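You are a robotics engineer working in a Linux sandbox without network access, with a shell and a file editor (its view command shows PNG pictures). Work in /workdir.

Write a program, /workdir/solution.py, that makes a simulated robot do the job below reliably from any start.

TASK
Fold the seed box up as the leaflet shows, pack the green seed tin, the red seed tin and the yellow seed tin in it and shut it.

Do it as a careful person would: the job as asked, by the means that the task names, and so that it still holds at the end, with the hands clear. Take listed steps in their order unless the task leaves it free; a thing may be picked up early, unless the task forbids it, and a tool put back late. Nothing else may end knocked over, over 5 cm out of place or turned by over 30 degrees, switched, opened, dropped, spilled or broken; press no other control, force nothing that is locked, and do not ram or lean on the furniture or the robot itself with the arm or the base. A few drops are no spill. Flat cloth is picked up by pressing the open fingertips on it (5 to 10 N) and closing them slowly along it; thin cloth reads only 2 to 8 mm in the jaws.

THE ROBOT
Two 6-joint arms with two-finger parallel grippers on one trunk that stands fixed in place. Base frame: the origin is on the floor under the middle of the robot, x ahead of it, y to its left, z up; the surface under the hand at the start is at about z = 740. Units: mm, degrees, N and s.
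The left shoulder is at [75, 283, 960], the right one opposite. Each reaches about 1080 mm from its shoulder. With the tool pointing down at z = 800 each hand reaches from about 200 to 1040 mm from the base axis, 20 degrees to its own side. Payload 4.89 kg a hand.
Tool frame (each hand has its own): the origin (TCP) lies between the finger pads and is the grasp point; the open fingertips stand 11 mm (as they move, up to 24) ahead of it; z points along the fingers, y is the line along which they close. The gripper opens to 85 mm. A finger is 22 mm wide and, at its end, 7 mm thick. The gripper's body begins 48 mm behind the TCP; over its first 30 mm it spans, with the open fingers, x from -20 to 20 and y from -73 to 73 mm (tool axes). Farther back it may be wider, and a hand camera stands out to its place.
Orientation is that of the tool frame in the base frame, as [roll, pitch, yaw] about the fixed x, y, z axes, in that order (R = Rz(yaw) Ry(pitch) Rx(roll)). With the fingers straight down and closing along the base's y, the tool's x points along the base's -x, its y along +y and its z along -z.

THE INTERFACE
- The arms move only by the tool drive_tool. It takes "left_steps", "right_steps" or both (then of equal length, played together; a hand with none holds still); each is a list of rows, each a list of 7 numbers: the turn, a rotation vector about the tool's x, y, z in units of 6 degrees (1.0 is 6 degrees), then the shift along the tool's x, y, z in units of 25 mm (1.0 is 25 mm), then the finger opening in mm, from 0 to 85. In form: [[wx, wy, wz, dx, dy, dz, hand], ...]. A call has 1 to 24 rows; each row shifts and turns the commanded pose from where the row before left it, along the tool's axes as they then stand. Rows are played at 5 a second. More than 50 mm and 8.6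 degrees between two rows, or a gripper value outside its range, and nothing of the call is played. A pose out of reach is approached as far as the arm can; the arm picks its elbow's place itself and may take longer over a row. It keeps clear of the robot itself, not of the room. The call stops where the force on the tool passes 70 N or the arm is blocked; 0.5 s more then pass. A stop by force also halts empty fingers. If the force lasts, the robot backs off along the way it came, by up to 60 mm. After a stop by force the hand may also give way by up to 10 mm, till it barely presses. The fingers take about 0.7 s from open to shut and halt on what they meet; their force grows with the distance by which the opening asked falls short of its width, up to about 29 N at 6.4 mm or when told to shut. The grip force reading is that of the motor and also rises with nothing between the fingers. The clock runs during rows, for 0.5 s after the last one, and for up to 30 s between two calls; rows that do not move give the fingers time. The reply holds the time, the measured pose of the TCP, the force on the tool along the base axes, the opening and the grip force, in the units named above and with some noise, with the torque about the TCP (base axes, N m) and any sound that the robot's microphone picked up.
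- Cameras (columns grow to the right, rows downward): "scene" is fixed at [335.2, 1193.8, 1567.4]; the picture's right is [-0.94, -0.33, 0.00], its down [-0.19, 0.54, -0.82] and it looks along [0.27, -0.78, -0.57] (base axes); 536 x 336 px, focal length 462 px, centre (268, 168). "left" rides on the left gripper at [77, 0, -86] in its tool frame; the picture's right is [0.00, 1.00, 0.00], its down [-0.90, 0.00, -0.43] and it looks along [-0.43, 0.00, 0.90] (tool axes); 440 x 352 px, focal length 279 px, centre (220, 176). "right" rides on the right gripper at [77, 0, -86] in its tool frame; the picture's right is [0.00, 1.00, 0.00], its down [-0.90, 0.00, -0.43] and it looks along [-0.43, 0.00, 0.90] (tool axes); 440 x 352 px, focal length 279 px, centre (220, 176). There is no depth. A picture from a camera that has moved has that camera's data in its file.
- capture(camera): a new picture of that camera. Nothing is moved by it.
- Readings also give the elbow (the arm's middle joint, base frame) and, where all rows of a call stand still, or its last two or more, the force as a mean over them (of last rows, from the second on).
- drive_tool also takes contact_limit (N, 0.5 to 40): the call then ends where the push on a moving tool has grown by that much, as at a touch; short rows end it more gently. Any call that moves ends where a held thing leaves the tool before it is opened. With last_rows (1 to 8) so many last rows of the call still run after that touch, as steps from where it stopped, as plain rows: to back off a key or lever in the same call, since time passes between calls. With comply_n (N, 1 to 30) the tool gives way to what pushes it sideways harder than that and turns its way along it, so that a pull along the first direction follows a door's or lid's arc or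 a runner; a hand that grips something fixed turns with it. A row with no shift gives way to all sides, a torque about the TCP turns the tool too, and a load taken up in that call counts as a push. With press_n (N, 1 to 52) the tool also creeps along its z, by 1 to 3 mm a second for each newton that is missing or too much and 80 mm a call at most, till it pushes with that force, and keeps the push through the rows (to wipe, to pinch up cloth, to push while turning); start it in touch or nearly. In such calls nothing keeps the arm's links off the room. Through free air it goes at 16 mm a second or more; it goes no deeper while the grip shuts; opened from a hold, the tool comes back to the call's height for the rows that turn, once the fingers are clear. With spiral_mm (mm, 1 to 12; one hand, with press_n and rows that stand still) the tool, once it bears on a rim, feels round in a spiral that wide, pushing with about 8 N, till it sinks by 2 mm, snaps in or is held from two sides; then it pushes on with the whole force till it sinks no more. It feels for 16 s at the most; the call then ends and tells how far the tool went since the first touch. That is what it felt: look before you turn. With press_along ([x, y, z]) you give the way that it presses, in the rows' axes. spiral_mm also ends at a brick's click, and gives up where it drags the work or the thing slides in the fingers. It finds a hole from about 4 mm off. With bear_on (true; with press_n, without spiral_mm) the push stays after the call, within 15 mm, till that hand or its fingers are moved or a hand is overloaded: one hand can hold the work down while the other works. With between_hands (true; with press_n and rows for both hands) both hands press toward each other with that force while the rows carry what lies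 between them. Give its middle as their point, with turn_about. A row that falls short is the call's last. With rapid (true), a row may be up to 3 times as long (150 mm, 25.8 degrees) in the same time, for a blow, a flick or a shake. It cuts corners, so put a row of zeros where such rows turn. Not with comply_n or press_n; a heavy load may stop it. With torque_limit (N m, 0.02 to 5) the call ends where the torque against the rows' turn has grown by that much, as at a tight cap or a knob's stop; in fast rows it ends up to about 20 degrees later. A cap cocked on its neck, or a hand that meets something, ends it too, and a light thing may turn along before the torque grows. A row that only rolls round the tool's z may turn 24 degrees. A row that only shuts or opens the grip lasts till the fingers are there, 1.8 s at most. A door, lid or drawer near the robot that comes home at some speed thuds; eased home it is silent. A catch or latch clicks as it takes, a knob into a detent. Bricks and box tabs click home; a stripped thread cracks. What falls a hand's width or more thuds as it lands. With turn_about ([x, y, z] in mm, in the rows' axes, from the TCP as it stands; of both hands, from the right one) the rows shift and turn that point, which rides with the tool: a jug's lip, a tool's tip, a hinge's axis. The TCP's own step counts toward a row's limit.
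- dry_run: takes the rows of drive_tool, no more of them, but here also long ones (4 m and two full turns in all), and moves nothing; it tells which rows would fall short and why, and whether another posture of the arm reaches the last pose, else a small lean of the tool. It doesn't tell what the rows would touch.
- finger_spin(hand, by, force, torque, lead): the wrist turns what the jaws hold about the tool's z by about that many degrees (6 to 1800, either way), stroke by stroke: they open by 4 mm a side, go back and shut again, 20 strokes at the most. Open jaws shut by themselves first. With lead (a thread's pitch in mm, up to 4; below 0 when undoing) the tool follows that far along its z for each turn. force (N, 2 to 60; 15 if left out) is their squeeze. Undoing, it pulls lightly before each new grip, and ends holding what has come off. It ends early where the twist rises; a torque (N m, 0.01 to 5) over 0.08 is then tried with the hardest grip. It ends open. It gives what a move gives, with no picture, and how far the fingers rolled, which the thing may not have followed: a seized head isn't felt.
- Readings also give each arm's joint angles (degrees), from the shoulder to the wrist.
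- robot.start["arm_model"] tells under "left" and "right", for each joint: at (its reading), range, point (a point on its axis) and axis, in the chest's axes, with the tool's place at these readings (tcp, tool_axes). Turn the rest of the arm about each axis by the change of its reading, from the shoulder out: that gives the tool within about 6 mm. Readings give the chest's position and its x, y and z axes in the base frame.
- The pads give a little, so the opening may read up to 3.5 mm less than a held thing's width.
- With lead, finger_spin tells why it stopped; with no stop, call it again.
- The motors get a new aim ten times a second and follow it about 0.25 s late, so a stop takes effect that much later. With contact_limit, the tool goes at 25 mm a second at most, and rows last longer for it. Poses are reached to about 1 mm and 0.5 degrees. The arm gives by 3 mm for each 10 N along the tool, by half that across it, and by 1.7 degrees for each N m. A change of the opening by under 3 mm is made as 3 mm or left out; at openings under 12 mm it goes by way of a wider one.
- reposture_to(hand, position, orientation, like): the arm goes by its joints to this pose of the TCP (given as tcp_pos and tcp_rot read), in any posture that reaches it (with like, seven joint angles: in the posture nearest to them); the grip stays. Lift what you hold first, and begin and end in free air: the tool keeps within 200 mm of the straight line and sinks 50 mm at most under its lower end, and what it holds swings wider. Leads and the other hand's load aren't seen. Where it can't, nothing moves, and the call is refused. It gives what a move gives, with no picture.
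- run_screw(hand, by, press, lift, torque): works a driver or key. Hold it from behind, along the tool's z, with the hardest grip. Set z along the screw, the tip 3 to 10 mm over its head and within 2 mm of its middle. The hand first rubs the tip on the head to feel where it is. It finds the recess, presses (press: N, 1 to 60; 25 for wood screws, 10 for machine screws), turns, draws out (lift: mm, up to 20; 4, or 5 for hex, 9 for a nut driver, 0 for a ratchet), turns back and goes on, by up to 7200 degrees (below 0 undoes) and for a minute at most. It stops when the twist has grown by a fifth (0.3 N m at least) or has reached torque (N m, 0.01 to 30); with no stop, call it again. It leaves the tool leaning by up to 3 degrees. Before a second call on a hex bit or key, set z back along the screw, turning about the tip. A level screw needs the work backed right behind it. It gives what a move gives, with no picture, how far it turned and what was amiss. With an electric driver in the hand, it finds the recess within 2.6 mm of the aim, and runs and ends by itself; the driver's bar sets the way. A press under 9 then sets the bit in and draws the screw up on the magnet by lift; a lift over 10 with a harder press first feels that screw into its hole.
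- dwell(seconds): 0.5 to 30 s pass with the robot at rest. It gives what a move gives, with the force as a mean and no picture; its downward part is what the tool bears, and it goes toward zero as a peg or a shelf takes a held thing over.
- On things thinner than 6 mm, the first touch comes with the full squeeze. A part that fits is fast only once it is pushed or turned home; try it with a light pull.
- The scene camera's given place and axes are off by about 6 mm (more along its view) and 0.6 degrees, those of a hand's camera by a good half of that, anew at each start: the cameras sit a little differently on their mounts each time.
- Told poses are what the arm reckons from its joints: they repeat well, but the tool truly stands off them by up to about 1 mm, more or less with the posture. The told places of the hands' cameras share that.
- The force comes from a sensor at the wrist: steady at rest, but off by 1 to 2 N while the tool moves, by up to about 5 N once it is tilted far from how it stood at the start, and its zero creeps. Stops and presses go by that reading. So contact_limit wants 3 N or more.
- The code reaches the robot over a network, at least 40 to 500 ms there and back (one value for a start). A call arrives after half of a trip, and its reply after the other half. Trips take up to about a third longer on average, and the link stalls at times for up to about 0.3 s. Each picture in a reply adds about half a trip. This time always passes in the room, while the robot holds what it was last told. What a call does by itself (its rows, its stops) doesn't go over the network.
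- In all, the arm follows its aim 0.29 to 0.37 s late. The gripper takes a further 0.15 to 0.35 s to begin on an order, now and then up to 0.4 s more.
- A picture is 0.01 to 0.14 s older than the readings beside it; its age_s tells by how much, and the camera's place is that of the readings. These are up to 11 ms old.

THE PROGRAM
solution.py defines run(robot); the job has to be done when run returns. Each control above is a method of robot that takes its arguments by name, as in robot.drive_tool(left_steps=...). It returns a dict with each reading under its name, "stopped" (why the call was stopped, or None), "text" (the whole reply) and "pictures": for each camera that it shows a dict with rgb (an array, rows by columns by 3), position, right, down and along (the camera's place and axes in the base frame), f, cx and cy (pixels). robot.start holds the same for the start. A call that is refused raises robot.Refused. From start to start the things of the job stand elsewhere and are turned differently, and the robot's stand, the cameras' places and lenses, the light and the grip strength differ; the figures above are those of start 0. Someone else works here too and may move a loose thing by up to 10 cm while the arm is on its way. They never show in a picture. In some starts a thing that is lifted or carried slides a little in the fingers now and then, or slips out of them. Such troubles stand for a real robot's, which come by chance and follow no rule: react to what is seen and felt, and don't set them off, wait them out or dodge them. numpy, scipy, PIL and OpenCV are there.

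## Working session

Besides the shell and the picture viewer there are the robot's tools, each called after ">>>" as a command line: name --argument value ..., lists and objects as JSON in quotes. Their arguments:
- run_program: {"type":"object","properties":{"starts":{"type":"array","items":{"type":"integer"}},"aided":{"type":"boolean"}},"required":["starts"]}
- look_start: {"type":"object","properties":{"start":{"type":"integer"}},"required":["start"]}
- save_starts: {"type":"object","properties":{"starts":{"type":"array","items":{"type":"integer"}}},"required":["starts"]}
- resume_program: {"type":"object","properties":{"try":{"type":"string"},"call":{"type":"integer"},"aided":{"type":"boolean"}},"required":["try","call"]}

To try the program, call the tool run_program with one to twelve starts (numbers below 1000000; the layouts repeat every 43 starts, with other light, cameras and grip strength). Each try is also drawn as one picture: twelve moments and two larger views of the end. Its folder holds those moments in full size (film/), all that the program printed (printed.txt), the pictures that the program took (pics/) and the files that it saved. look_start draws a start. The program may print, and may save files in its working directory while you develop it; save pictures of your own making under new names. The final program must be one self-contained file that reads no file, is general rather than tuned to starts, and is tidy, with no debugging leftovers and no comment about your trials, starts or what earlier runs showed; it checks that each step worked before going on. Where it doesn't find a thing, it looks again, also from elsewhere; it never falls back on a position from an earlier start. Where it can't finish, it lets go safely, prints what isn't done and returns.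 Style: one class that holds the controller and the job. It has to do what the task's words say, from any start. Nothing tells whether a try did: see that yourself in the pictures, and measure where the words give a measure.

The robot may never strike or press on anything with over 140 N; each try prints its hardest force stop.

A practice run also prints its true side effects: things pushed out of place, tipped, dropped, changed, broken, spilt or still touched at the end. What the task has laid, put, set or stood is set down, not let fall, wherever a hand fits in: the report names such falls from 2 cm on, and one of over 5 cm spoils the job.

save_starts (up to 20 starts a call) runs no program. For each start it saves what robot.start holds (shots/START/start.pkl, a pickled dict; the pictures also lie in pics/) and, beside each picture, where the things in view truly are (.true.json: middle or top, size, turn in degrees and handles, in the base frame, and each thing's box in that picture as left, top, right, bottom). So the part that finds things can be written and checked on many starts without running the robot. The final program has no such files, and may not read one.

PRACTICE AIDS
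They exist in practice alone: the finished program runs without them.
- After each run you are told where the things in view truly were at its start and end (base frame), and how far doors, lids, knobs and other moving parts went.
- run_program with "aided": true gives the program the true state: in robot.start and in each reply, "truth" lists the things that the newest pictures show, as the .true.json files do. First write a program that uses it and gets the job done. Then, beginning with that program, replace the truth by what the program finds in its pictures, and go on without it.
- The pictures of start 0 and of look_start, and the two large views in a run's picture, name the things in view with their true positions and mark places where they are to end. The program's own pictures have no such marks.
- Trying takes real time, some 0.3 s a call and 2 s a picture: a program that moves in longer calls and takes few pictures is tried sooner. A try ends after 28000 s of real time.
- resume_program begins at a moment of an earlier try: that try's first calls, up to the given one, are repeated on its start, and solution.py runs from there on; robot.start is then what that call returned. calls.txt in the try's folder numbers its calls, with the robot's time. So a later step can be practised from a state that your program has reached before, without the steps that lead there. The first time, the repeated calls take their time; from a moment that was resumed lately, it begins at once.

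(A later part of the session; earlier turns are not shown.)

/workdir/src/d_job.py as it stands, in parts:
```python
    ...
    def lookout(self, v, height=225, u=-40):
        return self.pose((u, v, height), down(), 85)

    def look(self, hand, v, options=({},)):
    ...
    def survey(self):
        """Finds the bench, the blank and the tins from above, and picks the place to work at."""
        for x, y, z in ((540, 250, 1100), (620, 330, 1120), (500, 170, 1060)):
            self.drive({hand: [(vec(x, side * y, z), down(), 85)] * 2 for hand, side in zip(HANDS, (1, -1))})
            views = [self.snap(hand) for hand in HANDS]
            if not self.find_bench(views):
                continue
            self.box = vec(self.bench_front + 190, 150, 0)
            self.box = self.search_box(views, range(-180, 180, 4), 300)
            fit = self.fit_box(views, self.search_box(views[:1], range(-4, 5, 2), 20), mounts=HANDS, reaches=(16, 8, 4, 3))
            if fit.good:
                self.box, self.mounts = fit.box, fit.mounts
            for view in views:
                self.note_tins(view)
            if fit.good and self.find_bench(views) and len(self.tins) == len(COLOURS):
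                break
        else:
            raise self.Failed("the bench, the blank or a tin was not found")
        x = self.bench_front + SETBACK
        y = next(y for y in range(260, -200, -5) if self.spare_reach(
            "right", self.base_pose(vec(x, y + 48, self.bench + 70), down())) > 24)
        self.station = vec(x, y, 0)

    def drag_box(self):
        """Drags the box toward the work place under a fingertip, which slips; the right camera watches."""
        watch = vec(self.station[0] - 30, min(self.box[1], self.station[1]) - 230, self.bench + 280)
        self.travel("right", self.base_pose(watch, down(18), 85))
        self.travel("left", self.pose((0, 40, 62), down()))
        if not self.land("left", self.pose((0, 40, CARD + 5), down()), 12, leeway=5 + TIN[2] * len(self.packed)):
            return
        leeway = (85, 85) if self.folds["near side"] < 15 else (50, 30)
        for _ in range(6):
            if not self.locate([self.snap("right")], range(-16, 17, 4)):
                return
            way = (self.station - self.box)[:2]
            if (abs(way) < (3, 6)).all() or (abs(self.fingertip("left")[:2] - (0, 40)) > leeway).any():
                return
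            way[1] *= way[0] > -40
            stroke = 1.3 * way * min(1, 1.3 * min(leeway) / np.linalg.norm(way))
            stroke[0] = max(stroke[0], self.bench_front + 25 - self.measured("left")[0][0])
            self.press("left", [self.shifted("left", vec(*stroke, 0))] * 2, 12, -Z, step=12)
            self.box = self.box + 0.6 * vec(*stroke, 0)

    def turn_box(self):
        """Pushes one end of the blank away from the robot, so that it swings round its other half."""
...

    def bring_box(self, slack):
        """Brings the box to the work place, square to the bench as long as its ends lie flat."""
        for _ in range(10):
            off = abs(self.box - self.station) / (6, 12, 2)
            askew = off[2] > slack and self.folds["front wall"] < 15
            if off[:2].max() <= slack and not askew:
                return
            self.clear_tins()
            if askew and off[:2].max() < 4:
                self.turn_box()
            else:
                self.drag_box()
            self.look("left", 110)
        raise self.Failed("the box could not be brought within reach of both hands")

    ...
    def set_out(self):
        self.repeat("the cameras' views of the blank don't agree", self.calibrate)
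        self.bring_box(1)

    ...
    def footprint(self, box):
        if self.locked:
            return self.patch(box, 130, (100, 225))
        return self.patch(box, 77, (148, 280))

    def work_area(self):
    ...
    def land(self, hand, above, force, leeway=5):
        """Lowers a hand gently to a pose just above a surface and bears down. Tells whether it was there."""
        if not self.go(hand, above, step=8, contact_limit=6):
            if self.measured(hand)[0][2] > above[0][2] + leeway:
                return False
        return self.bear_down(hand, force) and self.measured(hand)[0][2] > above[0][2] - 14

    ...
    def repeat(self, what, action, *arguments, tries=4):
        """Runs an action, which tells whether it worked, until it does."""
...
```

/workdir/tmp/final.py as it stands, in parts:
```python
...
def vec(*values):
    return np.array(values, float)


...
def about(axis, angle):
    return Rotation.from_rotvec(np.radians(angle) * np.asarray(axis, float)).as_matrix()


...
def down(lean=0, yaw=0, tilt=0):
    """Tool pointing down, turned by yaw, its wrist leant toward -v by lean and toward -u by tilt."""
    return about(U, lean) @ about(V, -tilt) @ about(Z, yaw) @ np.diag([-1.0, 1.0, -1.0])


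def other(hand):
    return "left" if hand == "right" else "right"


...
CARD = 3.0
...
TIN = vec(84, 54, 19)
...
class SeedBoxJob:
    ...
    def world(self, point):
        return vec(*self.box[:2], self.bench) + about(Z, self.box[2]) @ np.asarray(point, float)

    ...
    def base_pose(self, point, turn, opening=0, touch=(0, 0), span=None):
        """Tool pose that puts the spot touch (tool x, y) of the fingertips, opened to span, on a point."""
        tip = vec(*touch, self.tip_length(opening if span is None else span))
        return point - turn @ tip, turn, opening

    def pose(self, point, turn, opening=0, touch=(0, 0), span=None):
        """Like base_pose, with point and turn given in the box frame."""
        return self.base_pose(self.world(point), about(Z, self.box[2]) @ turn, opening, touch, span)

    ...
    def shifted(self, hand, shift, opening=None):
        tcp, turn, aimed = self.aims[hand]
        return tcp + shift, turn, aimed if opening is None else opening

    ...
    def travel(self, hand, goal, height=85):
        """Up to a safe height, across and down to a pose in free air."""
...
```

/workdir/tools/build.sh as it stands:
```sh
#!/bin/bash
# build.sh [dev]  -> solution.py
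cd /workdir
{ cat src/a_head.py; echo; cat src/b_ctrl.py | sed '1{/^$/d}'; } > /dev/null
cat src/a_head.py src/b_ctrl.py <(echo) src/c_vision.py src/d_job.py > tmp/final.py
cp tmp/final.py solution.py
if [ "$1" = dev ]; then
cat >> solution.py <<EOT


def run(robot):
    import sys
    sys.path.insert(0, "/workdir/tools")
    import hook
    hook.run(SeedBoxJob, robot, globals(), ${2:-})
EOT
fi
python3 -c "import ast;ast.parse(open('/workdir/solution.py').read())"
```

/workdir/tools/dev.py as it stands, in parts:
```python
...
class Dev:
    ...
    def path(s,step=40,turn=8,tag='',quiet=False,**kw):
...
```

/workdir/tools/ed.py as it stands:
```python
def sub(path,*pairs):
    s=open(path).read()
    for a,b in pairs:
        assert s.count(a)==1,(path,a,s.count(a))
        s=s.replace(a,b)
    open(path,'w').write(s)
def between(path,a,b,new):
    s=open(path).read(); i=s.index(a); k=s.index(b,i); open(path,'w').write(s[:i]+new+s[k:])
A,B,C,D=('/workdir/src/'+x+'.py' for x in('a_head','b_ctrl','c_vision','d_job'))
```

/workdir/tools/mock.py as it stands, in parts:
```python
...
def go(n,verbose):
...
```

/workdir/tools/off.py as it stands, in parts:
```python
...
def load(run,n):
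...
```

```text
truly, at the start (base frame, mm): seed box middle [658.0, 221.0, 741.0], turned 8.0 degrees; seed tin middle [590.0, -206.0, 749.0], turned -113.0 degrees; seed box inside top [658.0, 223.0, 743.0], turned 8.0 degrees; seed tin middle [855.0, -168.0, 749.0], turned -158.0 degrees; seed tin middle [921.0, -55.0, 749.0], turned 18.0 degrees; seed box back wall middle [643.0, 337.0, 741.0], turned to -0.0 degrees (shut 90.0, open 0.0); seed box left front ear middle [553.0, 88.0, 741.0], turned to -0.0 degrees (shut 90.0, open 0.0); seed box lid middle [628.0, 448.0, 741.0], turned to 0.0 degrees (shut 90.0, open 0.0); seed box inner wall middle [681.0, 48.0, 741.0], turned to -0.0 degrees (shut 90.0, open 0.0); seed box left back ear middle [522.0, 321.0, 741.0], turned to 0.0 degrees (shut 90.0, open 0.0); seed box right back ear middle [764.0, 353.0, 741.0], turned to 0.0 degrees (shut 90.0, open 0.0); seed box left lid wing middle [516.0, 437.0, 741.0], turned to 0.0 degrees (shut 90.0, open 0.0); seed box wall top middle [677.0, 76.0, 741.0], turned to -0.0 degrees (shut 90.0, open 0.0); seed box right lid wing middle [738.0, 466.0, 741.0], turned to 0.0 degrees (shut 90.0, open 0.0); seed box left side middle [537.0, 205.0, 741.0], turned to 0.0 degrees (shut 90.0, open 0.0); seed box right side middle [779.0, 237.0, 741.0], turned to 0.0 degrees (shut 90.0, open 0.0)
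truly, at the end (base frame, mm): seed box middle [611.0, 231.0, 741.0], turned 0.0 degrees; seed box inside top [611.0, 233.0, 743.0], turned 0.0 degrees; seed box wall top middle [611.0, 143.0, 793.0], turned to 89.9 degrees (shut 90.0, open 0.0); seed box lid flap middle [611.0, 151.0, 770.0], turned to 87.0 degrees (shut 90.0, open 0.0); seed box lid middle [611.0, 238.0, 792.0], turned to 92.7 degrees (shut 90.0, open 0.0); seed box inner wall middle [611.0, 146.0, 767.0], turned to 89.3 degrees (shut 90.0, open 0.0); seed box front wall middle [611.0, 139.0, 767.0], turned to 89.4 degrees (shut 90.0, open 0.0); seed box left lid wing middle [519.0, 235.0, 772.0], turned to 89.4 degrees (shut 90.0, open 0.0); seed box left side middle [515.0, 231.0, 767.0], turned to 90.3 degrees (shut 90.0, open 0.0); seed box right lid wing middle [702.0, 235.0, 772.0], turned to 93.4 degrees (shut 90.0, open 0.0); seed box right side middle [707.0, 231.0, 767.0], turned to 90.3 degrees (shut 90.0, open 0.0); seed box left back ear middle [543.0, 319.0, 767.0], turned to 89.9 degrees (shut 90.0, open 0.0); seed box back wall middle [611.0, 324.0, 767.0], turned to 87.6 degrees (shut 90.0, open 0.0); seed box right back ear middle [679.0, 320.0, 767.0], turned to 89.6 degrees (shut 90.0, open 0.0)
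truly, parts that move: seed box back wall turns from 90 (shut) to 0 (open) degrees: -0 at the start, -0 to 90.8 on the way, 87.6 at the end; seed box left front ear turns from 90 (shut) to 0 (open) degrees: -0 at the start, -76.1 to 161.9 on the way, 89.6 at the end; seed box lid turns from 90 (shut) to 0 (open) degrees: 0 at the start, -5.1 to 92.7 on the way, 92.7 at the end; seed box inner wall turns from 90 (shut) to 0 (open) degrees: -0 at the start, -1.6 to 109 on the way, 89.3 at the end; seed box left back ear turns from 90 (shut) to 0 (open) degrees: 0 at the start, -76 to 172.1 on the way, 89.9 at the end; seed box right back ear turns from 90 (shut) to 0 (open) degrees: 0 at the start, -77.8 to 172 on the way, 89.6 at the end; seed box left lid wing turns from 90 (shut) to 0 (open) degrees: 0 at the start, -0.6 to 166.1 on the way, 89.4 at the end; seed box wall top turns from 90 (shut) to 0 (open) degrees: -0 at the start, -0 to 98.2 on the way, 89.9 at the end
The box is folded, packed and shut.

start 42: the program ran to its end; ended at 725 s after 319 calls; force stops 0; side effects: none; picture: runs/062_start42/film.png
truly, at the start (base frame, mm): seed box middle [685.0, 266.0, 741.0], turned 10.0 degrees; seed tin middle [581.0, -7.0, 749.0], turned -125.0 degrees; seed box inside top [685.0, 268.0, 743.0], turned 10.0 degrees; seed tin middle [712.0, -136.0, 749.0], turned 124.0 degrees; seed tin middle [866.0, -69.0, 749.0], turned 63.0 degrees; seed box left back ear middle [545.0, 361.0, 741.0], turned to 0.0 degrees (shut 90.0, open 0.0); seed box left side middle [565.0, 246.0, 741.0], turned to 0.0 degrees (shut 90.0, open 0.0); seed box left lid wing middle [536.0, 477.0, 741.0], turned to 0.0 degrees (shut 90.0, open 0.0);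 seed box back wall middle [666.0, 381.0, 741.0], turned to -0.0 degrees (shut 90.0, open 0.0); seed box lid middle [647.0, 492.0, 741.0], turned to 0.0 degrees (shut 90.0, open 0.0); seed box left front ear middle [584.0, 130.0, 741.0], turned to -0.0 degrees (shut 90.0, open 0.0); seed box front wall middle [704.0, 150.0, 741.0], turned to -0.0 degrees (shut 90.0, open 0.0); seed box inner wall middle [714.0, 94.0, 741.0], turned to -0.0 degrees (shut 90.0, open 0.0); seed box lid flap middle [629.0, 598.0, 741.0], turned to 0.0 degrees (shut 90.0, open 0.0); seed box right back ear middle [786.0, 401.0, 741.0], turned to 0.0 degrees (shut 90.0, open 0.0); seed box wall top middle [709.0, 122.0, 741.0], turned to -0.0 degrees (shut 90.0, open 0.0)
truly, at the end (base frame, mm): seed box middle [611.0, 231.0, 741.0], turned 0.0 degrees; seed box inside top [611.0, 232.0, 743.0], turned 0.0 degrees; seed box wall top middle [611.0, 142.0, 793.0], turned to 89.0 degrees (shut 90.0, open 0.0); seed box lid flap middle [611.0, 150.0, 770.0], turned to 86.9 degrees (shut 90.0, open 0.0); seed box lid middle [612.0, 238.0, 792.0], turned to 92.8 degrees (shut 90.0, open 0.0); seed box inner wall middle [611.0, 146.0, 768.0], turned to 90.2 degrees (shut 90.0, open 0.0); seed box front wall middle [611.0, 139.0, 767.0], turned to 89.4 degrees (shut 90.0, open 0.0); seed box left lid wing middle [519.0, 235.0, 772.0], turned to 89.8 degrees (shut 90.0, open 0.0); seed box left side middle [515.0, 231.0, 767.0], turned to 90.4 degrees (shut 90.0, open 0.0); seed box right lid wing middle [702.0, 234.0, 772.0], turned to 93.8 degrees (shut 90.0, open 0.0); seed box right side middle [708.0, 230.0, 767.0], turned to 90.3 degrees (shut 90.0, open 0.0); seed box left back ear middle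 [544.0, 320.0, 767.0], turned to 89.5 degrees (shut 90.0, open 0.0); seed box back wall middle [612.0, 323.0, 767.0], turned to 87.5 degrees (shut 90.0, open 0.0); seed box right back ear middle [680.0, 319.0, 767.0], turned to 89.5 degrees (shut 90.0, open 0.0)
truly, parts that move: seed box left back ear turns from 90 (shut) to 0 (open) degrees: 0 at the start, -75.9 to 172.1 on the way, 89.5 at the end; seed box left side turns from 90 (shut) to 0 (open) degrees: 0 at the start, -0.1 to 160.3 on the way, 90.4 at the end; seed box left lid wing turns from 90 (shut) to 0 (open) degrees: 0 at the start, 0 to 167.8 on the way, 89.8 at the end; seed box back wall turns from 90 (shut) to 0 (open) degrees: -0 at the start, -0 to 90.8 on the way, 87.5 at the end; seed box lid turns from 90 (shut) to 0 (open) degrees: 0 at the start, -2.6 to 92.8 on the way, 92.8 at the end; seed box left front ear turns from 90 (shut) to 0 (open) degrees: -0 at the start, -76.5 to 161.9 on the way, 89.6 at the end; seed box front wall turns from 90 (shut) to 0 (open) degrees: -0 at the start, -0 to 90.5 on the way, 89.4 at the end; seed box inner wall turns from 90 (shut) to 0 (open) degrees: -0 at the start, -1.6 to 109 on the way, 90.2 at the end
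The box is folded, packed and shut.
```

View /workdir/runs/062_start39/film.png

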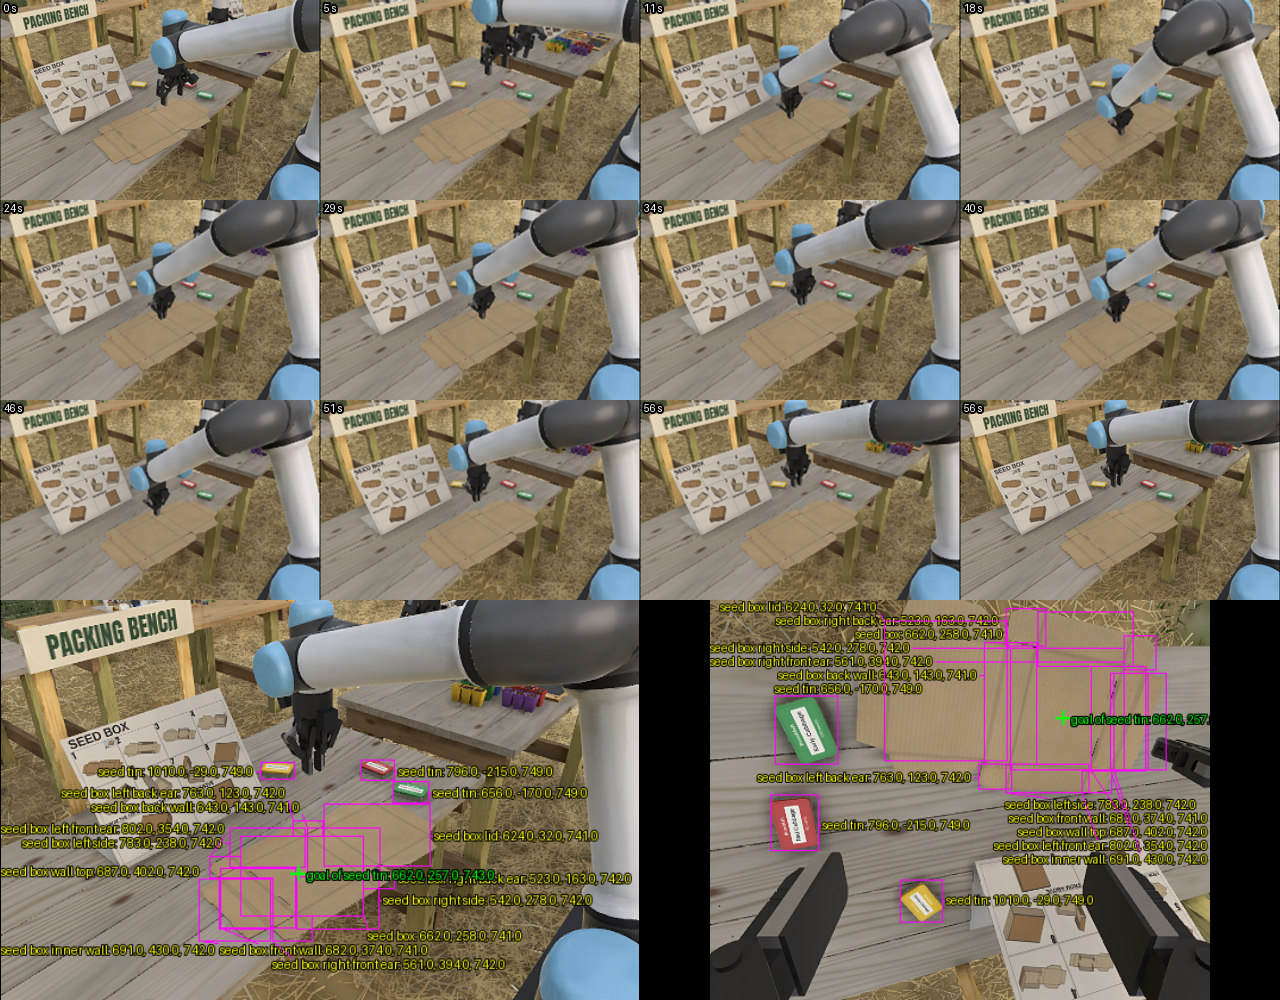

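```bash
cd /workdir; ls runs/062_start39/pics | head -50; cat runs/062_start39/calls.txt | tr '\n' ';'; ls shots; cat tools/mock.py
```

```text
000_left.json
000_left.png
000_right.json
000_right.png
000_scene.json
000_scene.png
002_left.json
002_left.png
003_right.json
003_right.png
010_right.json
010_right.png
013_right.json
013_right.png
1 1.7 s drive_tool;2 1.7 s capture;3 1.9 s capture;4 5.4 s drive_tool;5 10.9 s drive_tool;6 13.7 s drive_tool;7 15.6 s drive_tool;8 15.7 s capture;9 18.0 s drive_tool;10 18.0 s capture;11 19.2 s drive_tool;12 20.6 s drive_tool;13 22.5 s drive_tool;14 23.7 s drive_tool;15 25.0 s drive_tool;16 26.1 s drive_tool;17 27.4 s drive_tool;18 29.0 s drive_tool;19 30.7 s drive_tool;20 31.8 s drive_tool;21 33.1 s drive_tool;22 34.2 s drive_tool;23 35.5 s drive_tool;24 37.1 s drive_tool;25 38.0 s drive_tool;26 39.7 s drive_tool;27 40.8 s drive_tool;28 42.1 s drive_tool;29 43.2 s drive_tool;30 44.5 s drive_tool;31 45.6 s drive_tool;32 47.3 s drive_tool;33 48.4 s drive_tool;34 49.7 s drive_tool;35 50.8 s drive_tool;36 52.5 s drive_tool;37 53.6 s drive_tool;38 54.9 s drive_tool;39 56.0 s drive_tool;0
1
10
11
12
13
14
15
16
17
18
19
2
3
4
5
6
7
8
9
"""kinematic mock: catches python errors, reach and hand-hand gaps"""
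import sys, pickle, json, inspect, collections
sys.path.insert(0,'/workdir/tools')
import numpy as np
from types import SimpleNamespace as NS
from scipy.spatial.transform import Rotation as Rot
import model
G={}; exec(compile(open('/workdir/tmp/final.py').read(),'solution.py','exec'),G)
Job=G['SeedBoxJob']
lay=json.load(open('/workdir/tmp/lay.json'))
class Robot:
    class Refused(Exception): pass
    def __init__(s,n):
        s.start=pickle.load(open(f'/workdir/shots/{n}/start.pkl','rb'))
        s.P={h:[np.array(s.start[h+'_tcp_pos']),Rot.from_euler('xyz',s.start[h+'_tcp_rot'],degrees=True).as_matrix(),85.] for h in('left','right')}
        s.sunk={}; s.t=0; s.worst=collections.OrderedDict(); s.calls=0; s.time=collections.Counter()
    def where(s):
        return [x.function for x in inspect.stack(0) if x.filename=='solution.py' and x.function not in('call','drive','go','travel','press','<genexpr>','repeat','release','run','bear_down','land')]
    def reply(s,F={}):
        r=dict(clock=s.t,stopped=None,text='')
        for h,(p,R,g) in s.P.items():
            r[h+'_tcp_pos']=p.tolist(); r[h+'_tcp_rot']=Rot.from_matrix(R).as_euler('xyz',degrees=True).tolist(); r[h+'_grip_width']=g; r[h+'_contact_force']=F.get(h,np.zeros(3)).tolist()
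        return r
    def dwell(s,seconds): s.t+=seconds; return s.reply()
    def drive_tool(s,**k):
        hs=[h for h in s.P if h+'_steps' in k]; n=len(k[hs[0]+'_steps']); assert 1<=n<=24
        for h in hs:
            if 'press_n' not in k: s.P[h][0]=s.P[h][0]+s.sunk.pop(h,0)
        W=s.where(); w=W[0]; s.calls+=1; dt=0.9
        for i in range(n):
            for h in hs:
                row=np.array(k[h+'_steps'][i]); p,R,g=s.P[h]
                assert np.linalg.norm(row[:3])*6<=8.6 and np.linalg.norm(row[3:6])*25<=50 and 0<=row[6]<=85,(w,row)
                g=row[6]
                if g==0: g={'fold_back_ear':9.3,'roll_inner_wall':9.3,'lift_lid':3,'take_tin':54,'carry_tin':54,'set_down':54}.get(w,0)
                s.P[h]=[p+R@row[3:6]*25,R@Rot.from_rotvec(np.radians(row[:3]*6)).as_matrix(),g]
            dt+=max(0.2,np.linalg.norm(row[3:6]) if 'contact_limit' in k else 0)
            c=model.check(s.P['left'],s.P['right']); key='<'.join(W[:2])
            o=s.worst.setdefault(key,dict(gap=999,ml=999,mr=999,low=999,jl=0,jr=0))
            for q in('gap','ml','mr','low'): o[q]=min(o[q],c[q])
            for q in('jl','jr'): o[q]=max(o[q],c[q],key=abs)
        s.t+=dt; s.time[W[-1]]+=dt
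        F={hs[0]:-k['press_n']*(s.P[hs[0]][1]@k['press_along'])} if 'press_n' in k else {}
        r=s.reply(F)
        if F:
            d=-F[hs[0]]/k['press_n']; s.sunk[hs[0]]=d*k['press_n']*(0.28+0.25*abs(d[2]))
        return r
def go(n,verbose):
    L=lay[str(n)]; r=Robot(n)
    class M(Job):
        pics=0
        def snap(s,h): s.pics+=1; return NS(hand=h)
        def find_bench(s,v): s.bench_front,s.bench_end=L['front'],L['end']; return True
        def search_box(s,*a): return np.array(L['box'])
        def locate(s,*a,**k): return True
        def agreement(s,*a): return 0
        def ear_angle(s,v,n): assert len(G['PANELS'][n][3])==5; return 98
        def bench_border(s,*a): return None
        def seat_tabs(s): Job.seat_tabs(s); return True
        def fit_box(s,views,box,*a,**k): return NS(box=box,folds=s.folds,mounts=s.mounts,traces=[],share=1,good=True,matched=99)
        def likeliest(s,v,o): return o[0]
        def feel_height(s,h): Job.feel_height(s,h); s.height_errors[h]=0.
        def find_tin(s,v,c):
            t=L['things'][G['COLOURS'].index(c)]
            return s.tins.get(c) or NS(colour=c,at=np.array(t[1:3]),turn=G['wrap'](t[3],180),whole=True)
        def slide_tin(s,c,*a,**k):
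            p=s.tins[c].at; Job.slide_tin(s,c,*a,**k); print('   slide',c,p,'->',s.tins[c].at)
    j=M(r); j.run()
    print(n,'front',L['front'],'station',j.station,'calls',r.calls,'pics',j.pics,f't {r.t:.0f}',{k:int(v) for k,v in r.time.items()} if verbose>1 else '')
    for k,o in r.worst.items():
        if verbose>1 or o['gap']<15 or min(o['ml'],o['mr'])<8 or o['low']<40: print('   ',k,{a:int(b) for a,b in o.items()})
for a in sys.argv[2:]: go(int(a),int(sys.argv[1]))
```

>>> save_starts --starts '[39,82,125]'

```text
shots/39: start.pkl, pics/000_scene.true.json, pics/000_right.true.json, pics/000_left.true.json
shots/82: start.pkl, pics/000_scene.true.json, pics/000_right.true.json, pics/000_left.true.json
shots/125: start.pkl, pics/000_scene.true.json, pics/000_right.true.json, pics/000_left.true.json
```

```bash
cd /workdir && python3 - <<'EOF'
import json,glob,numpy as np
lay=json.load(open('tmp/lay.json'))
print(lay['0'])
for s in list(range(20))+[39]:
    for p in glob.glob(f'shots/{s}/pics/*.true.json'):
        t=json.load(open(p)); t=t['things'] if isinstance(t,dict) else t
        L=[x for x in t if x['name']=='leaflet']
        if L:
            x=L[0]; fr=lay.get(str(s),{}).get('front',550)
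            print(s, fr, round(lay.get(str(s),{}).get('box',[0,0,169])[2]), {k:x[k] for k in x if k not in('name','box')}, 'mid-edge',x['centre'][0]-fr); break
EOF
cat tools/model.py | head -80
```

```text
{'front': 550, 'end': -398, 'box': [777.0, 216.0, -2.582177686945013], 'things': [['seed tin', 653.0, -119.0, -137.0, [84.0, 54.0, 19.0]], ['seed tin', 802.0, -133.0, 127.0, [84.0, 54.0, 19.0]], ['seed tin', 955.0, -119.0, -72.0, [84.0, 54.0, 19.0]]]}
import numpy as np
from dev import *
def arm(h,p,R):
    """returns dict of joint points, reach margin, joint angles"""
    sg=1 if h=='left' else -1
    S=A(60,420*sg,960); w2=p-242*R[:,2]
    d=w2[:2]-S[:2]; r=np.hypot(*d)
    a=np.arctan2(d[1],d[0])+sg*np.arcsin(min(1,134/r))
    f=A(np.cos(a),np.sin(a),0); n=A(-np.sin(a),np.cos(a),0)
    d5=unit(np.cross(R[:,2],n))
    w1=w2-100*d5; w1b=w1+sg*127*n
    q=A((w1-S)@f,w1[2]-S[2]); L=np.hypot(*q)
    c=np.clip((425**2+L*L-392.2**2)/(2*425*L),-1,1); e=np.arctan2(q[1],q[0])+np.arccos(c)
    E=S+425*(np.cos(e)*f+np.sin(e)*A(0,0,1))
    j6=np.degrees(np.arctan2(-R[:,1]@d5*-1,-R[:,0]@d5))
    return dict(S=S,E=E,w1b=w1b,w1=w1,w2=w2,n=n*sg,d5=d5,margin=817.2-L,j6=j6,j5=np.degrees(np.arccos(R[:,2]@n)))
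def seg(a,b,r,k=None):
    k=k or int(np.linalg.norm(b-a)/(r*0.7))+2
    return [np.r_[a+(b-a)*t,r] for t in np.linspace(0,1,k)]
def hand_local(w):
    t=tipz(w); s=[]; yr=37-(85.4-w)/2; dz=t-11.4
    phi=np.radians(46*(85-w)/85)
    for sy in (1,-1):
        y0=w/2
        for x in (-7.7,0,7.7): s+=seg(A(x,sy*(y0+3.3),t-3.3),A(x,sy*(y0+3.3),t-37),3.3)
        s+=seg(A(0,sy*(y0+7),t-11),A(0,sy*(y0+7),t-37),6)
        fj=A(0,sy*(13.2+yr),t-44.5); fo=A(0,sy*(31.2+yr),t-51)
        dj=A(0,sy*(30.6+31.5*np.cos(phi)+3.7*np.sin(phi)),-83+31.5*np.sin(phi)-3.7*np.cos(phi))
        for x in (-13,13): s+=seg(fj+A(x,0,0),A(x,sy*13.2,-77),6.5)
        for x in (-7,7): s+=seg(fj+A(x,0,0),fo+A(x,0,0),7)+seg(fo+A(x,0,0),dj+A(x,0,0),7)+seg(dj+A(x,0,0),A(x,sy*30,-83),8)
    s+=seg(A(0,0,-100),A(0,0,-200),40)
    s+=[A(-38,0,-88,20),A(-38,0,-105,20),A(83,0,-98,23),A(55,0,-115,12)]
    return np.array(s)
def spheres(h,p,R,w):
    L=hand_local(w); G=np.c_[L[:,:3]@R.T+p,L[:,3]]
    a=arm(h,p,R); z=R[:,2]
    s=seg(a['w2']+45*z,a['w2']-15*z,44)+seg(a['w2'],a['w1']-15*a['d5'],44)+seg(a['w1'],a['w1b']+15*a['n'],44)+seg(a['w1b'],a['E'],45)+seg(a['E'],a['E']-135*a['n'],62)+seg(a['E']-135*a['n'],a['S']-135*a['n'],58)
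    return G,np.array(s),a
def gap(a,b): return (np.linalg.norm(a[:,None,:3]-b[None,:,:3],axis=2)-a[:,None,3]-b[None,:,3]).min()
def check(l,r):
    Gl,Al,al=spheres('left',*l); Gr,Ar,ar=spheres('right',*r)
    return dict(gap=gap(np.r_[Gl,Al],np.r_[Gr,Ar]),ml=al['margin'],mr=ar['margin'],jl=al['j6'],jr=ar['j6'],low=min((Al[:,2]-Al[:,3]).min(),(Ar[:,2]-Ar[:,3]).min())-740)
if __name__=='__main__':
    for h,p,R in (('left',A(590.9,343.9,1075.4),D),('right',A(659.1,-238.4,971.9),D),('left',A(900.2,150.1,959.1),ry(-30)@D),('right',A(795,69.7,820),ry(10)@D),('right',A(930.2,5.7,986.9),ry(-20.8)@D),('right',A(773.2,110,819.1),ry(9.2)@D)):
        print(arm(h,p,R))
```

```bash
cd /workdir && python3 - <<'EOF'
from PIL import Image, ImageDraw
W=Image.new('RGB',(4*402,5*252))
for s in range(20):
    im=Image.open(f'/workdir/shots/{s}/pics/000_scene.png').convert('RGB').resize((402,252)); ImageDraw.Draw(im).text((5,5),str(s),fill=(255,0,255))
    W.paste(im,((s%4)*402,(s//4)*252))
W.save('/workdir/tmp/scenes.png')
EOF
```

```text
(no output)
```

View /workdir/tmp/scenes.png

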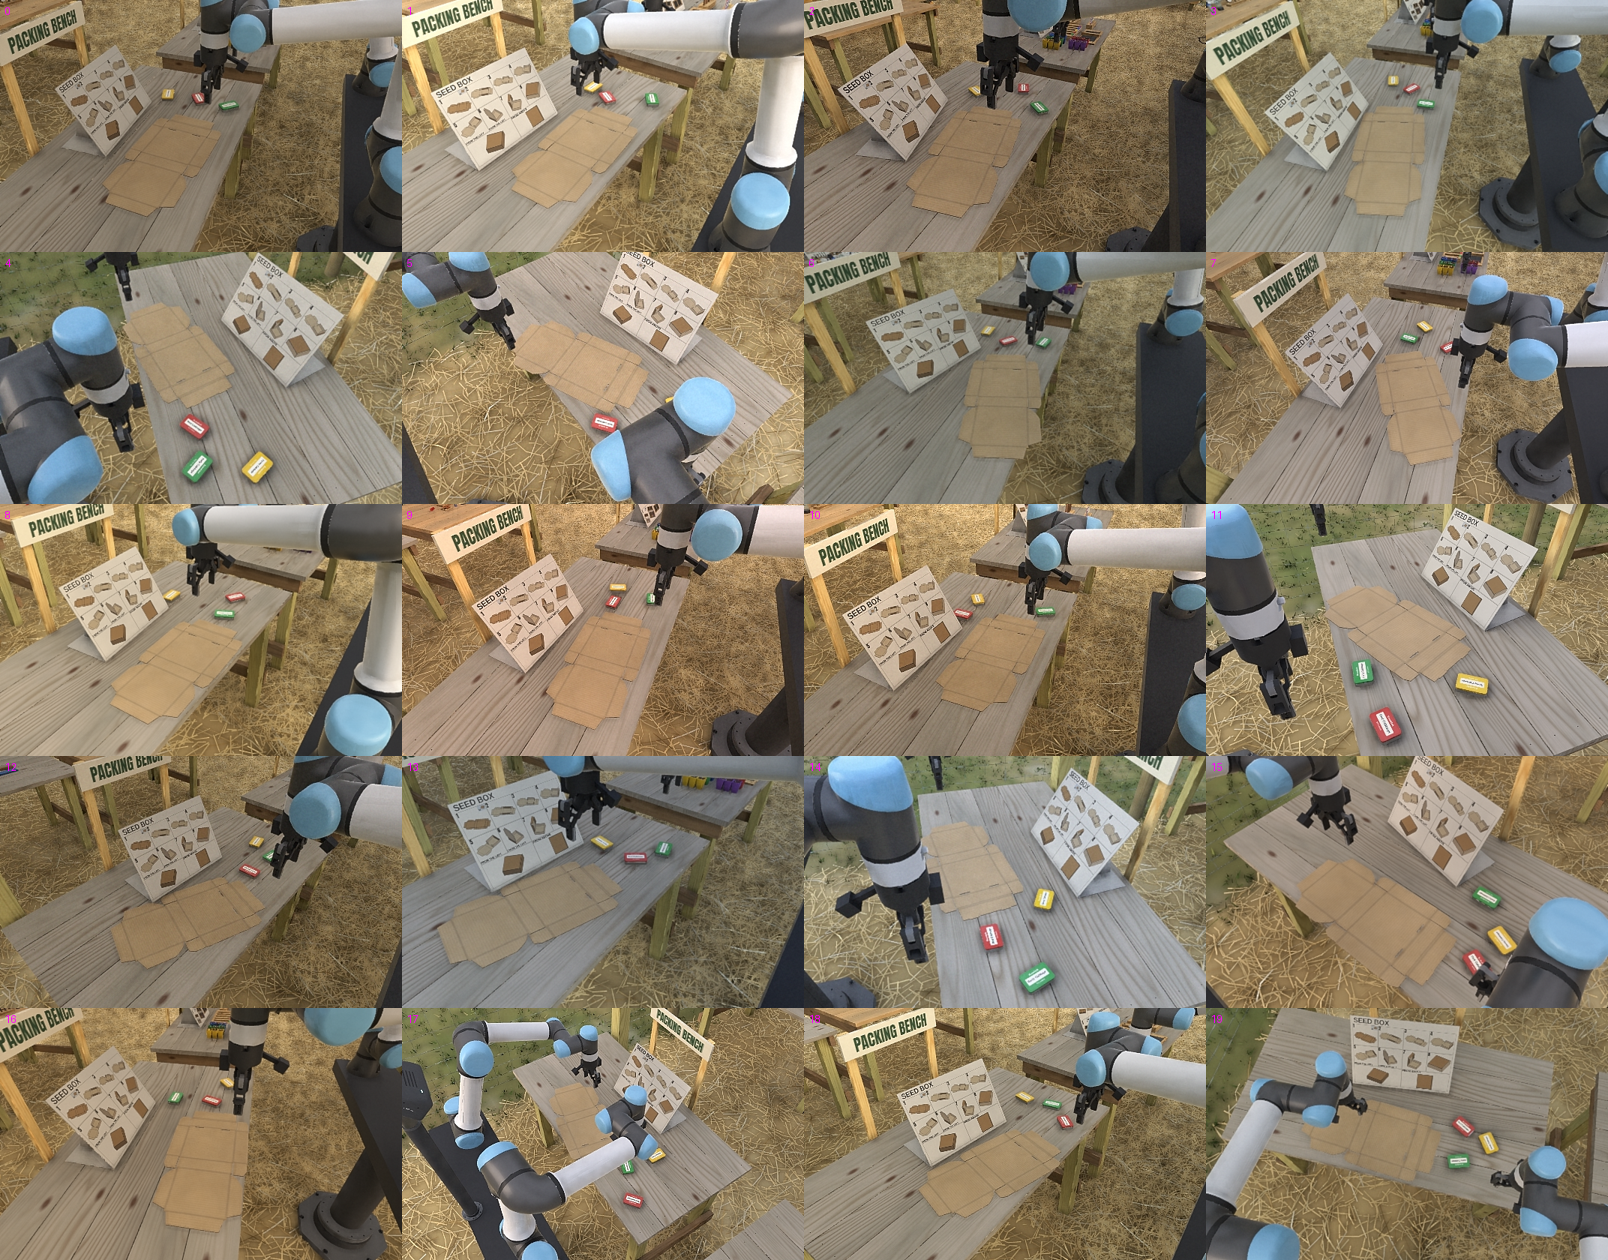

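```bash
cd /workdir && cat runs/062_start39/pics/002_left.json | head -c 600; echo; python3 - <<'EOF'
import json,glob,numpy as np,cv2
ends={20:650,21:600,22:600,23:500,24:650,25:550,26:450,27:550,28:500,29:550,30:550,31:500,32:550,33:500,34:550,35:600,36:500,37:500,38:500,39:550,40:500,41:500,42:500}
tiles=[]
for s,edge in ends.items():
    d=glob.glob(f'runs/06[12]_start{s}')[0]
    acc=None
    for name in ('002_left',):
        j=json.load(open(f'{d}/pics/{name}.json')); im=cv2.imread(f'{d}/pics/{name}.png')
        xs=np.arange(edge+480,edge+200,-2.5); ys=np.arange(650,-250,-2.5)
        X,Y=np.meshgrid(xs,ys,indexing='ij'); P=np.dstack([X,Y,np.full_like(X,740)])-j['position']
        z=P@j['along']; u=j['cx']+j['f']*(P@j['right'])/z; v=j['cy']+j['f']*(P@j['down'])/z
        t=cv2.remap(im,u.astype('f'),v.astype('f'),cv2.INTER_LINEAR)
        for off,c in((333,(0,0,255)),(383,(255,0,0))):
            r=int((480-off)/2.5); t[r,::3]=c
        cv2.putText(t,str(s),(2,14),0,0.5,(255,0,255),1)
        tiles.append(t)
tiles.append(tiles[0]*0)
cv2.imwrite('tmp/leaf.png',np.vstack([np.hstack(tiles[i:i+4]) for i in range(0,24,4)]))
EOF
```

```text
{"position": [462.3, 250.0, 1185.4], "right": [-0.0005, 1.0, 0.0011], "down": [0.9024, 0.0001, 0.4308], "along": [0.4308, 0.0012, -0.9024], "f": 279.4, "cx": 220.0, "cy": 176.0, "age_s": 0.05}
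```

View /workdir/tmp/leaf.png

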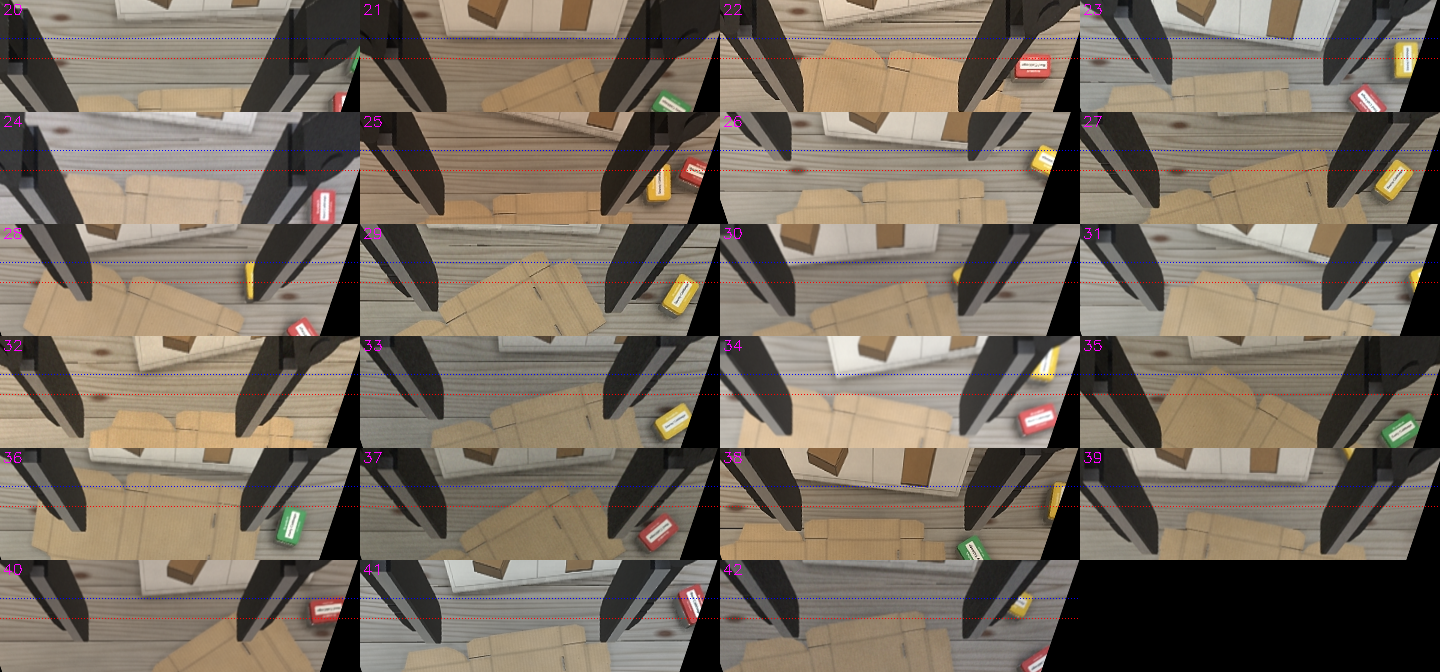

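```bash
cd /workdir && cp -r src bak/src_062 && cat > tmp/p63.py <<'EOF'
import sys; sys.path.insert(0,'/workdir/tools')
from ed import *
sub(D,
("""        return self.pose((u, v, height), down(), 85)
""", """        return self.base_pose(self.world((0, 0, 0)) + (u, v, height), down(), 85)
"""),
("range(-180, 180, 4), 300)", "range(-100, 260, 4), 300)"),
("""        self.travel("left", self.pose((0, 40, 62), down()))
        if not self.land("left", self.pose((0, 40, CARD + 5), down()), 12, leeway=5 + TIN[2] * len(self.packed)):
            return
""", """        above, touching = (self.base_pose(self.world((0, 40, z)), down()) for z in (62, CARD + 5))
        self.travel("left", above)
        if not self.land("left", touching, 12, leeway=5 + TIN[2] * len(self.packed)):
            return
"""),
("""    def bring_box(self, slack):
""", '''    def swing_box(self):
        """Pins the blank's floor under one hand while the other pushes it a quarter turn, its lid out over the edge."""
        hand, spot, outward, goal = (
            ("left", vec(103, -180, 0), U, 90) if self.box[2] > 105 else ("right", vec(-122, -159, 0), -V, 0))
        middle, holder, leaning = self.world((0, 0, 0)), other(hand), down(30 if hand == "left" else -30)

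        def beside(angle, gap=0, height=0):
            return self.base_pose(middle + about(Z, angle) @ (spot + gap * outward) + height * Z, down())

        self.travel(hand, beside(self.box[2], 14, 12))
        self.travel(holder, self.base_pose(middle + 60 * Z, leaning))
        pinned = self.land(holder, self.base_pose(middle + (CARD + 5) * Z, leaning), 8)
        if pinned and self.go(hand, beside(self.box[2], 14), step=4, contact_limit=6):
            self.go(hand, *(beside(a) for a in np.linspace(self.box[2], goal, 22)), beside(goal, 14))
            self.box[2] = goal
        self.travel(hand, self.shifted(hand, 85 * Z))

    def bring_box(self, slack):
'''),
("""            if askew and off[:2].max() < 4:
                self.turn_box()
            else:
                self.drag_box()
""", """            if askew and self.box[2] > 45 and off[:2].max() < 2:
                self.swing_box()
            elif askew and self.box[2] <= 45 and off[:2].max() < 4:
                self.turn_box()
            else:
                self.drag_box()
"""),
("""        if self.locked:
            return way
""", """        if self.locked:
            return way
        way += [self.footprint(self.station + angle * Z) for angle in np.arange(self.box[2], 45, -15)]
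"""),
("""self.repeat("the cameras' views of the blank don't agree", self.calibrate)""",
 """self.repeat("the blank could not be set out and measured", self.calibrate)"""),
)
EOF
python3 tmp/p63.py && tools/build.sh && python3 - <<'EOF'
import json,shutil,os
lay=json.load(open('/workdir/tmp/lay.json'))
print({k:(v['front'],v['end'],round(v['box'][2])) for k,v in lay.items()})
lay['39']={'front':550,'end':-420,'box':[706,259,169.],'things':[['seed tin',656,-170,-167,0],['seed tin',796,-215,179,0],['seed tin',1010,-29,27,0]]}
for n,(fr,yaw) in {'82':(450,210.),'125':(650,195.)}.items():
    d=fr-550
    lay[n]={'front':fr,'end':-420,'box':[706+d,259,yaw],'things':[['seed tin',656+d,-170,-167,0],['seed tin',796+d,-215,179,0],['seed tin',960+d,-29,27,0]]}
json.dump(lay,open('/workdir/tmp/lay.json','w'))
EOF
sed -i 's/        def locate(s,\*a,\*\*k): return True/        def locate(s,*a,**k): return True/' tools/mock.py; python3 tools/mock.py 2 39 82 125 2>&1 | grep -v "fold_\|pack\|shut\|lid\|ear\|wall" | cut -c1-200
```

```text
{'0': (550, -398, -3), '1': (502, -352, 2), '2': (600, -390, 13), '3': (506, -400, 12), '4': (594, -358, 12), '5': (648, -448, 23), '6': (498, -454, 20), '7': (550, -502, 28), '8': (500, -504, 1), '9': (602, -458, 4), '10': (500, -508, 0), '11': (600, -494, 26), '12': (548, -498, -22), '13': (548, -350, -18), '14': (600, -554, 7), '15': (496, -396, 1), '16': (600, -444, 2), '17': (456, -498, -11), '18': (648, -398, -15), '19': (548, -448, -4)}
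    survey {'gap': 346, 'ml': 270, 'mr': 225, 'low': 162, 'jl': -4, 'jr': 6}
    drag_box<bring_box {'gap': 61, 'ml': 246, 'mr': 208, 'low': 162, 'jl': -16, 'jr': 17}
    look<bring_box {'gap': 52, 'ml': 155, 'mr': 153, 'low': 153, 'jl': -16, 'jr': 32}
    swing_box<bring_box {'gap': 64, 'ml': 128, 'mr': -2, 'low': 153, 'jl': 12, 'jr': 32}
    calibrate<set_out {'gap': 38, 'ml': 266, 'mr': 31, 'low': 162, 'jl': 110, 'jr': 105}
    feel_height<calibrate {'gap': 55, 'ml': 274, 'mr': 54, 'low': 162, 'jl': 25, 'jr': 36}
    catch_edge<swing {'gap': 77, 'ml': 142, 'mr': 21, 'low': 153, 'jl': 117, 'jr': 43}
    look<look_on {'gap': 68, 'ml': 166, 'mr': 21, 'low': 120, 'jl': 117, 'jr': -73}
    look_at_tin<take_tin {'gap': 342, 'ml': 179, 'mr': 60, 'low': 162, 'jl': 40, 'jr': 33}
    set_down<carry_tin {'gap': 266, 'ml': 179, 'mr': 21, 'low': 162, 'jl': 40, 'jr': -56}
    lead_flap_in<tuck_flap {'gap': 81, 'ml': 323, 'mr': 201, 'low': 162, 'jl': 9, 'jr': 26}
    survey {'gap': 350, 'ml': 270, 'mr': 235, 'low': 162, 'jl': -4, 'jr': 4}
    drag_box<bring_box {'gap': 96, 'ml': 270, 'mr': 254, 'low': 162, 'jl': -6, 'jr': 26}
    look<bring_box {'gap': 87, 'ml': 258, 'mr': 181, 'low': 153, 'jl': 14, 'jr': 41}
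    swing_box<bring_box {'gap': 64, 'ml': 231, 'mr': 40, 'low': 153, 'jl': 22, 'jr': 41}
    calibrate<set_out {'gap': 38, 'ml': 357, 'mr': 40, 'low': 162, 'jl': 120, 'jr': 113}
    feel_height<calibrate {'gap': 52, 'ml': 359, 'mr': 71, 'low': 162, 'jl': 36, 'jr': 44}
    catch_edge<swing {'gap': 77, 'ml': 236, 'mr': 32, 'low': 148, 'jl': 127, 'jr': 50}
    look<look_on {'gap': 68, 'ml': 254, 'mr': 32, 'low': 120, 'jl': 127, 'jr': -64}
    look_at_tin<take_tin {'gap': 235, 'ml': 222, 'mr': 121, 'low': 162, 'jl': 51, 'jr': 41}
    set_down<carry_tin {'gap': 224, 'ml': 222, 'mr': 34, 'low': 162, 'jl': 51, 'jr': -48}
    lead_flap_in<tuck_flap {'gap': 81, 'ml': 423, 'mr': 239, 'low': 162, 'jl': 19, 'jr': 36}
    survey {'gap': 350, 'ml': 270, 'mr': 270, 'low': 162, 'jl': 5, 'jr': 8}
    drag_box<bring_box {'gap': 17, 'ml': 105, 'mr': 142, 'low': 162, 'jl': -24, 'jr': 13}
    look<bring_box {'gap': 7, 'ml': 40, 'mr': 124, 'low': 153, 'jl': -24, 'jr': 22}
    swing_box<bring_box {'gap': 65, 'ml': 13, 'mr': -45, 'low': 153, 'jl': -6, 'jr': 22}
    calibrate<set_out {'gap': 38, 'ml': 144, 'mr': 27, 'low': 162, 'jl': 99, 'jr': 95}
    feel_height<calibrate {'gap': 56, 'ml': 147, 'mr': 40, 'low': 162, 'jl': -14, 'jr': 27}
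    catch_edge<swing {'gap': 77, 'ml': 23, 'mr': 26, 'low': 153, 'jl': 104, 'jr': 33}
    look<look_on {'gap': 68, 'ml': 47, 'mr': 26, 'low': 120, 'jl': 104, 'jr': -84}
    look_at_tin<take_tin {'gap': 372, 'ml': 134, 'mr': 39, 'low': 162, 'jl': 27, 'jr': 22}
    set_down<carry_tin {'gap': 266, 'ml': 134, 'mr': 23, 'low': 162, 'jl': 27, 'jr': -65}
    lead_flap_in<tuck_flap {'gap': 81, 'ml': 204, 'mr': 165, 'low': 162, 'jl': -3, 'jr': 14}
```

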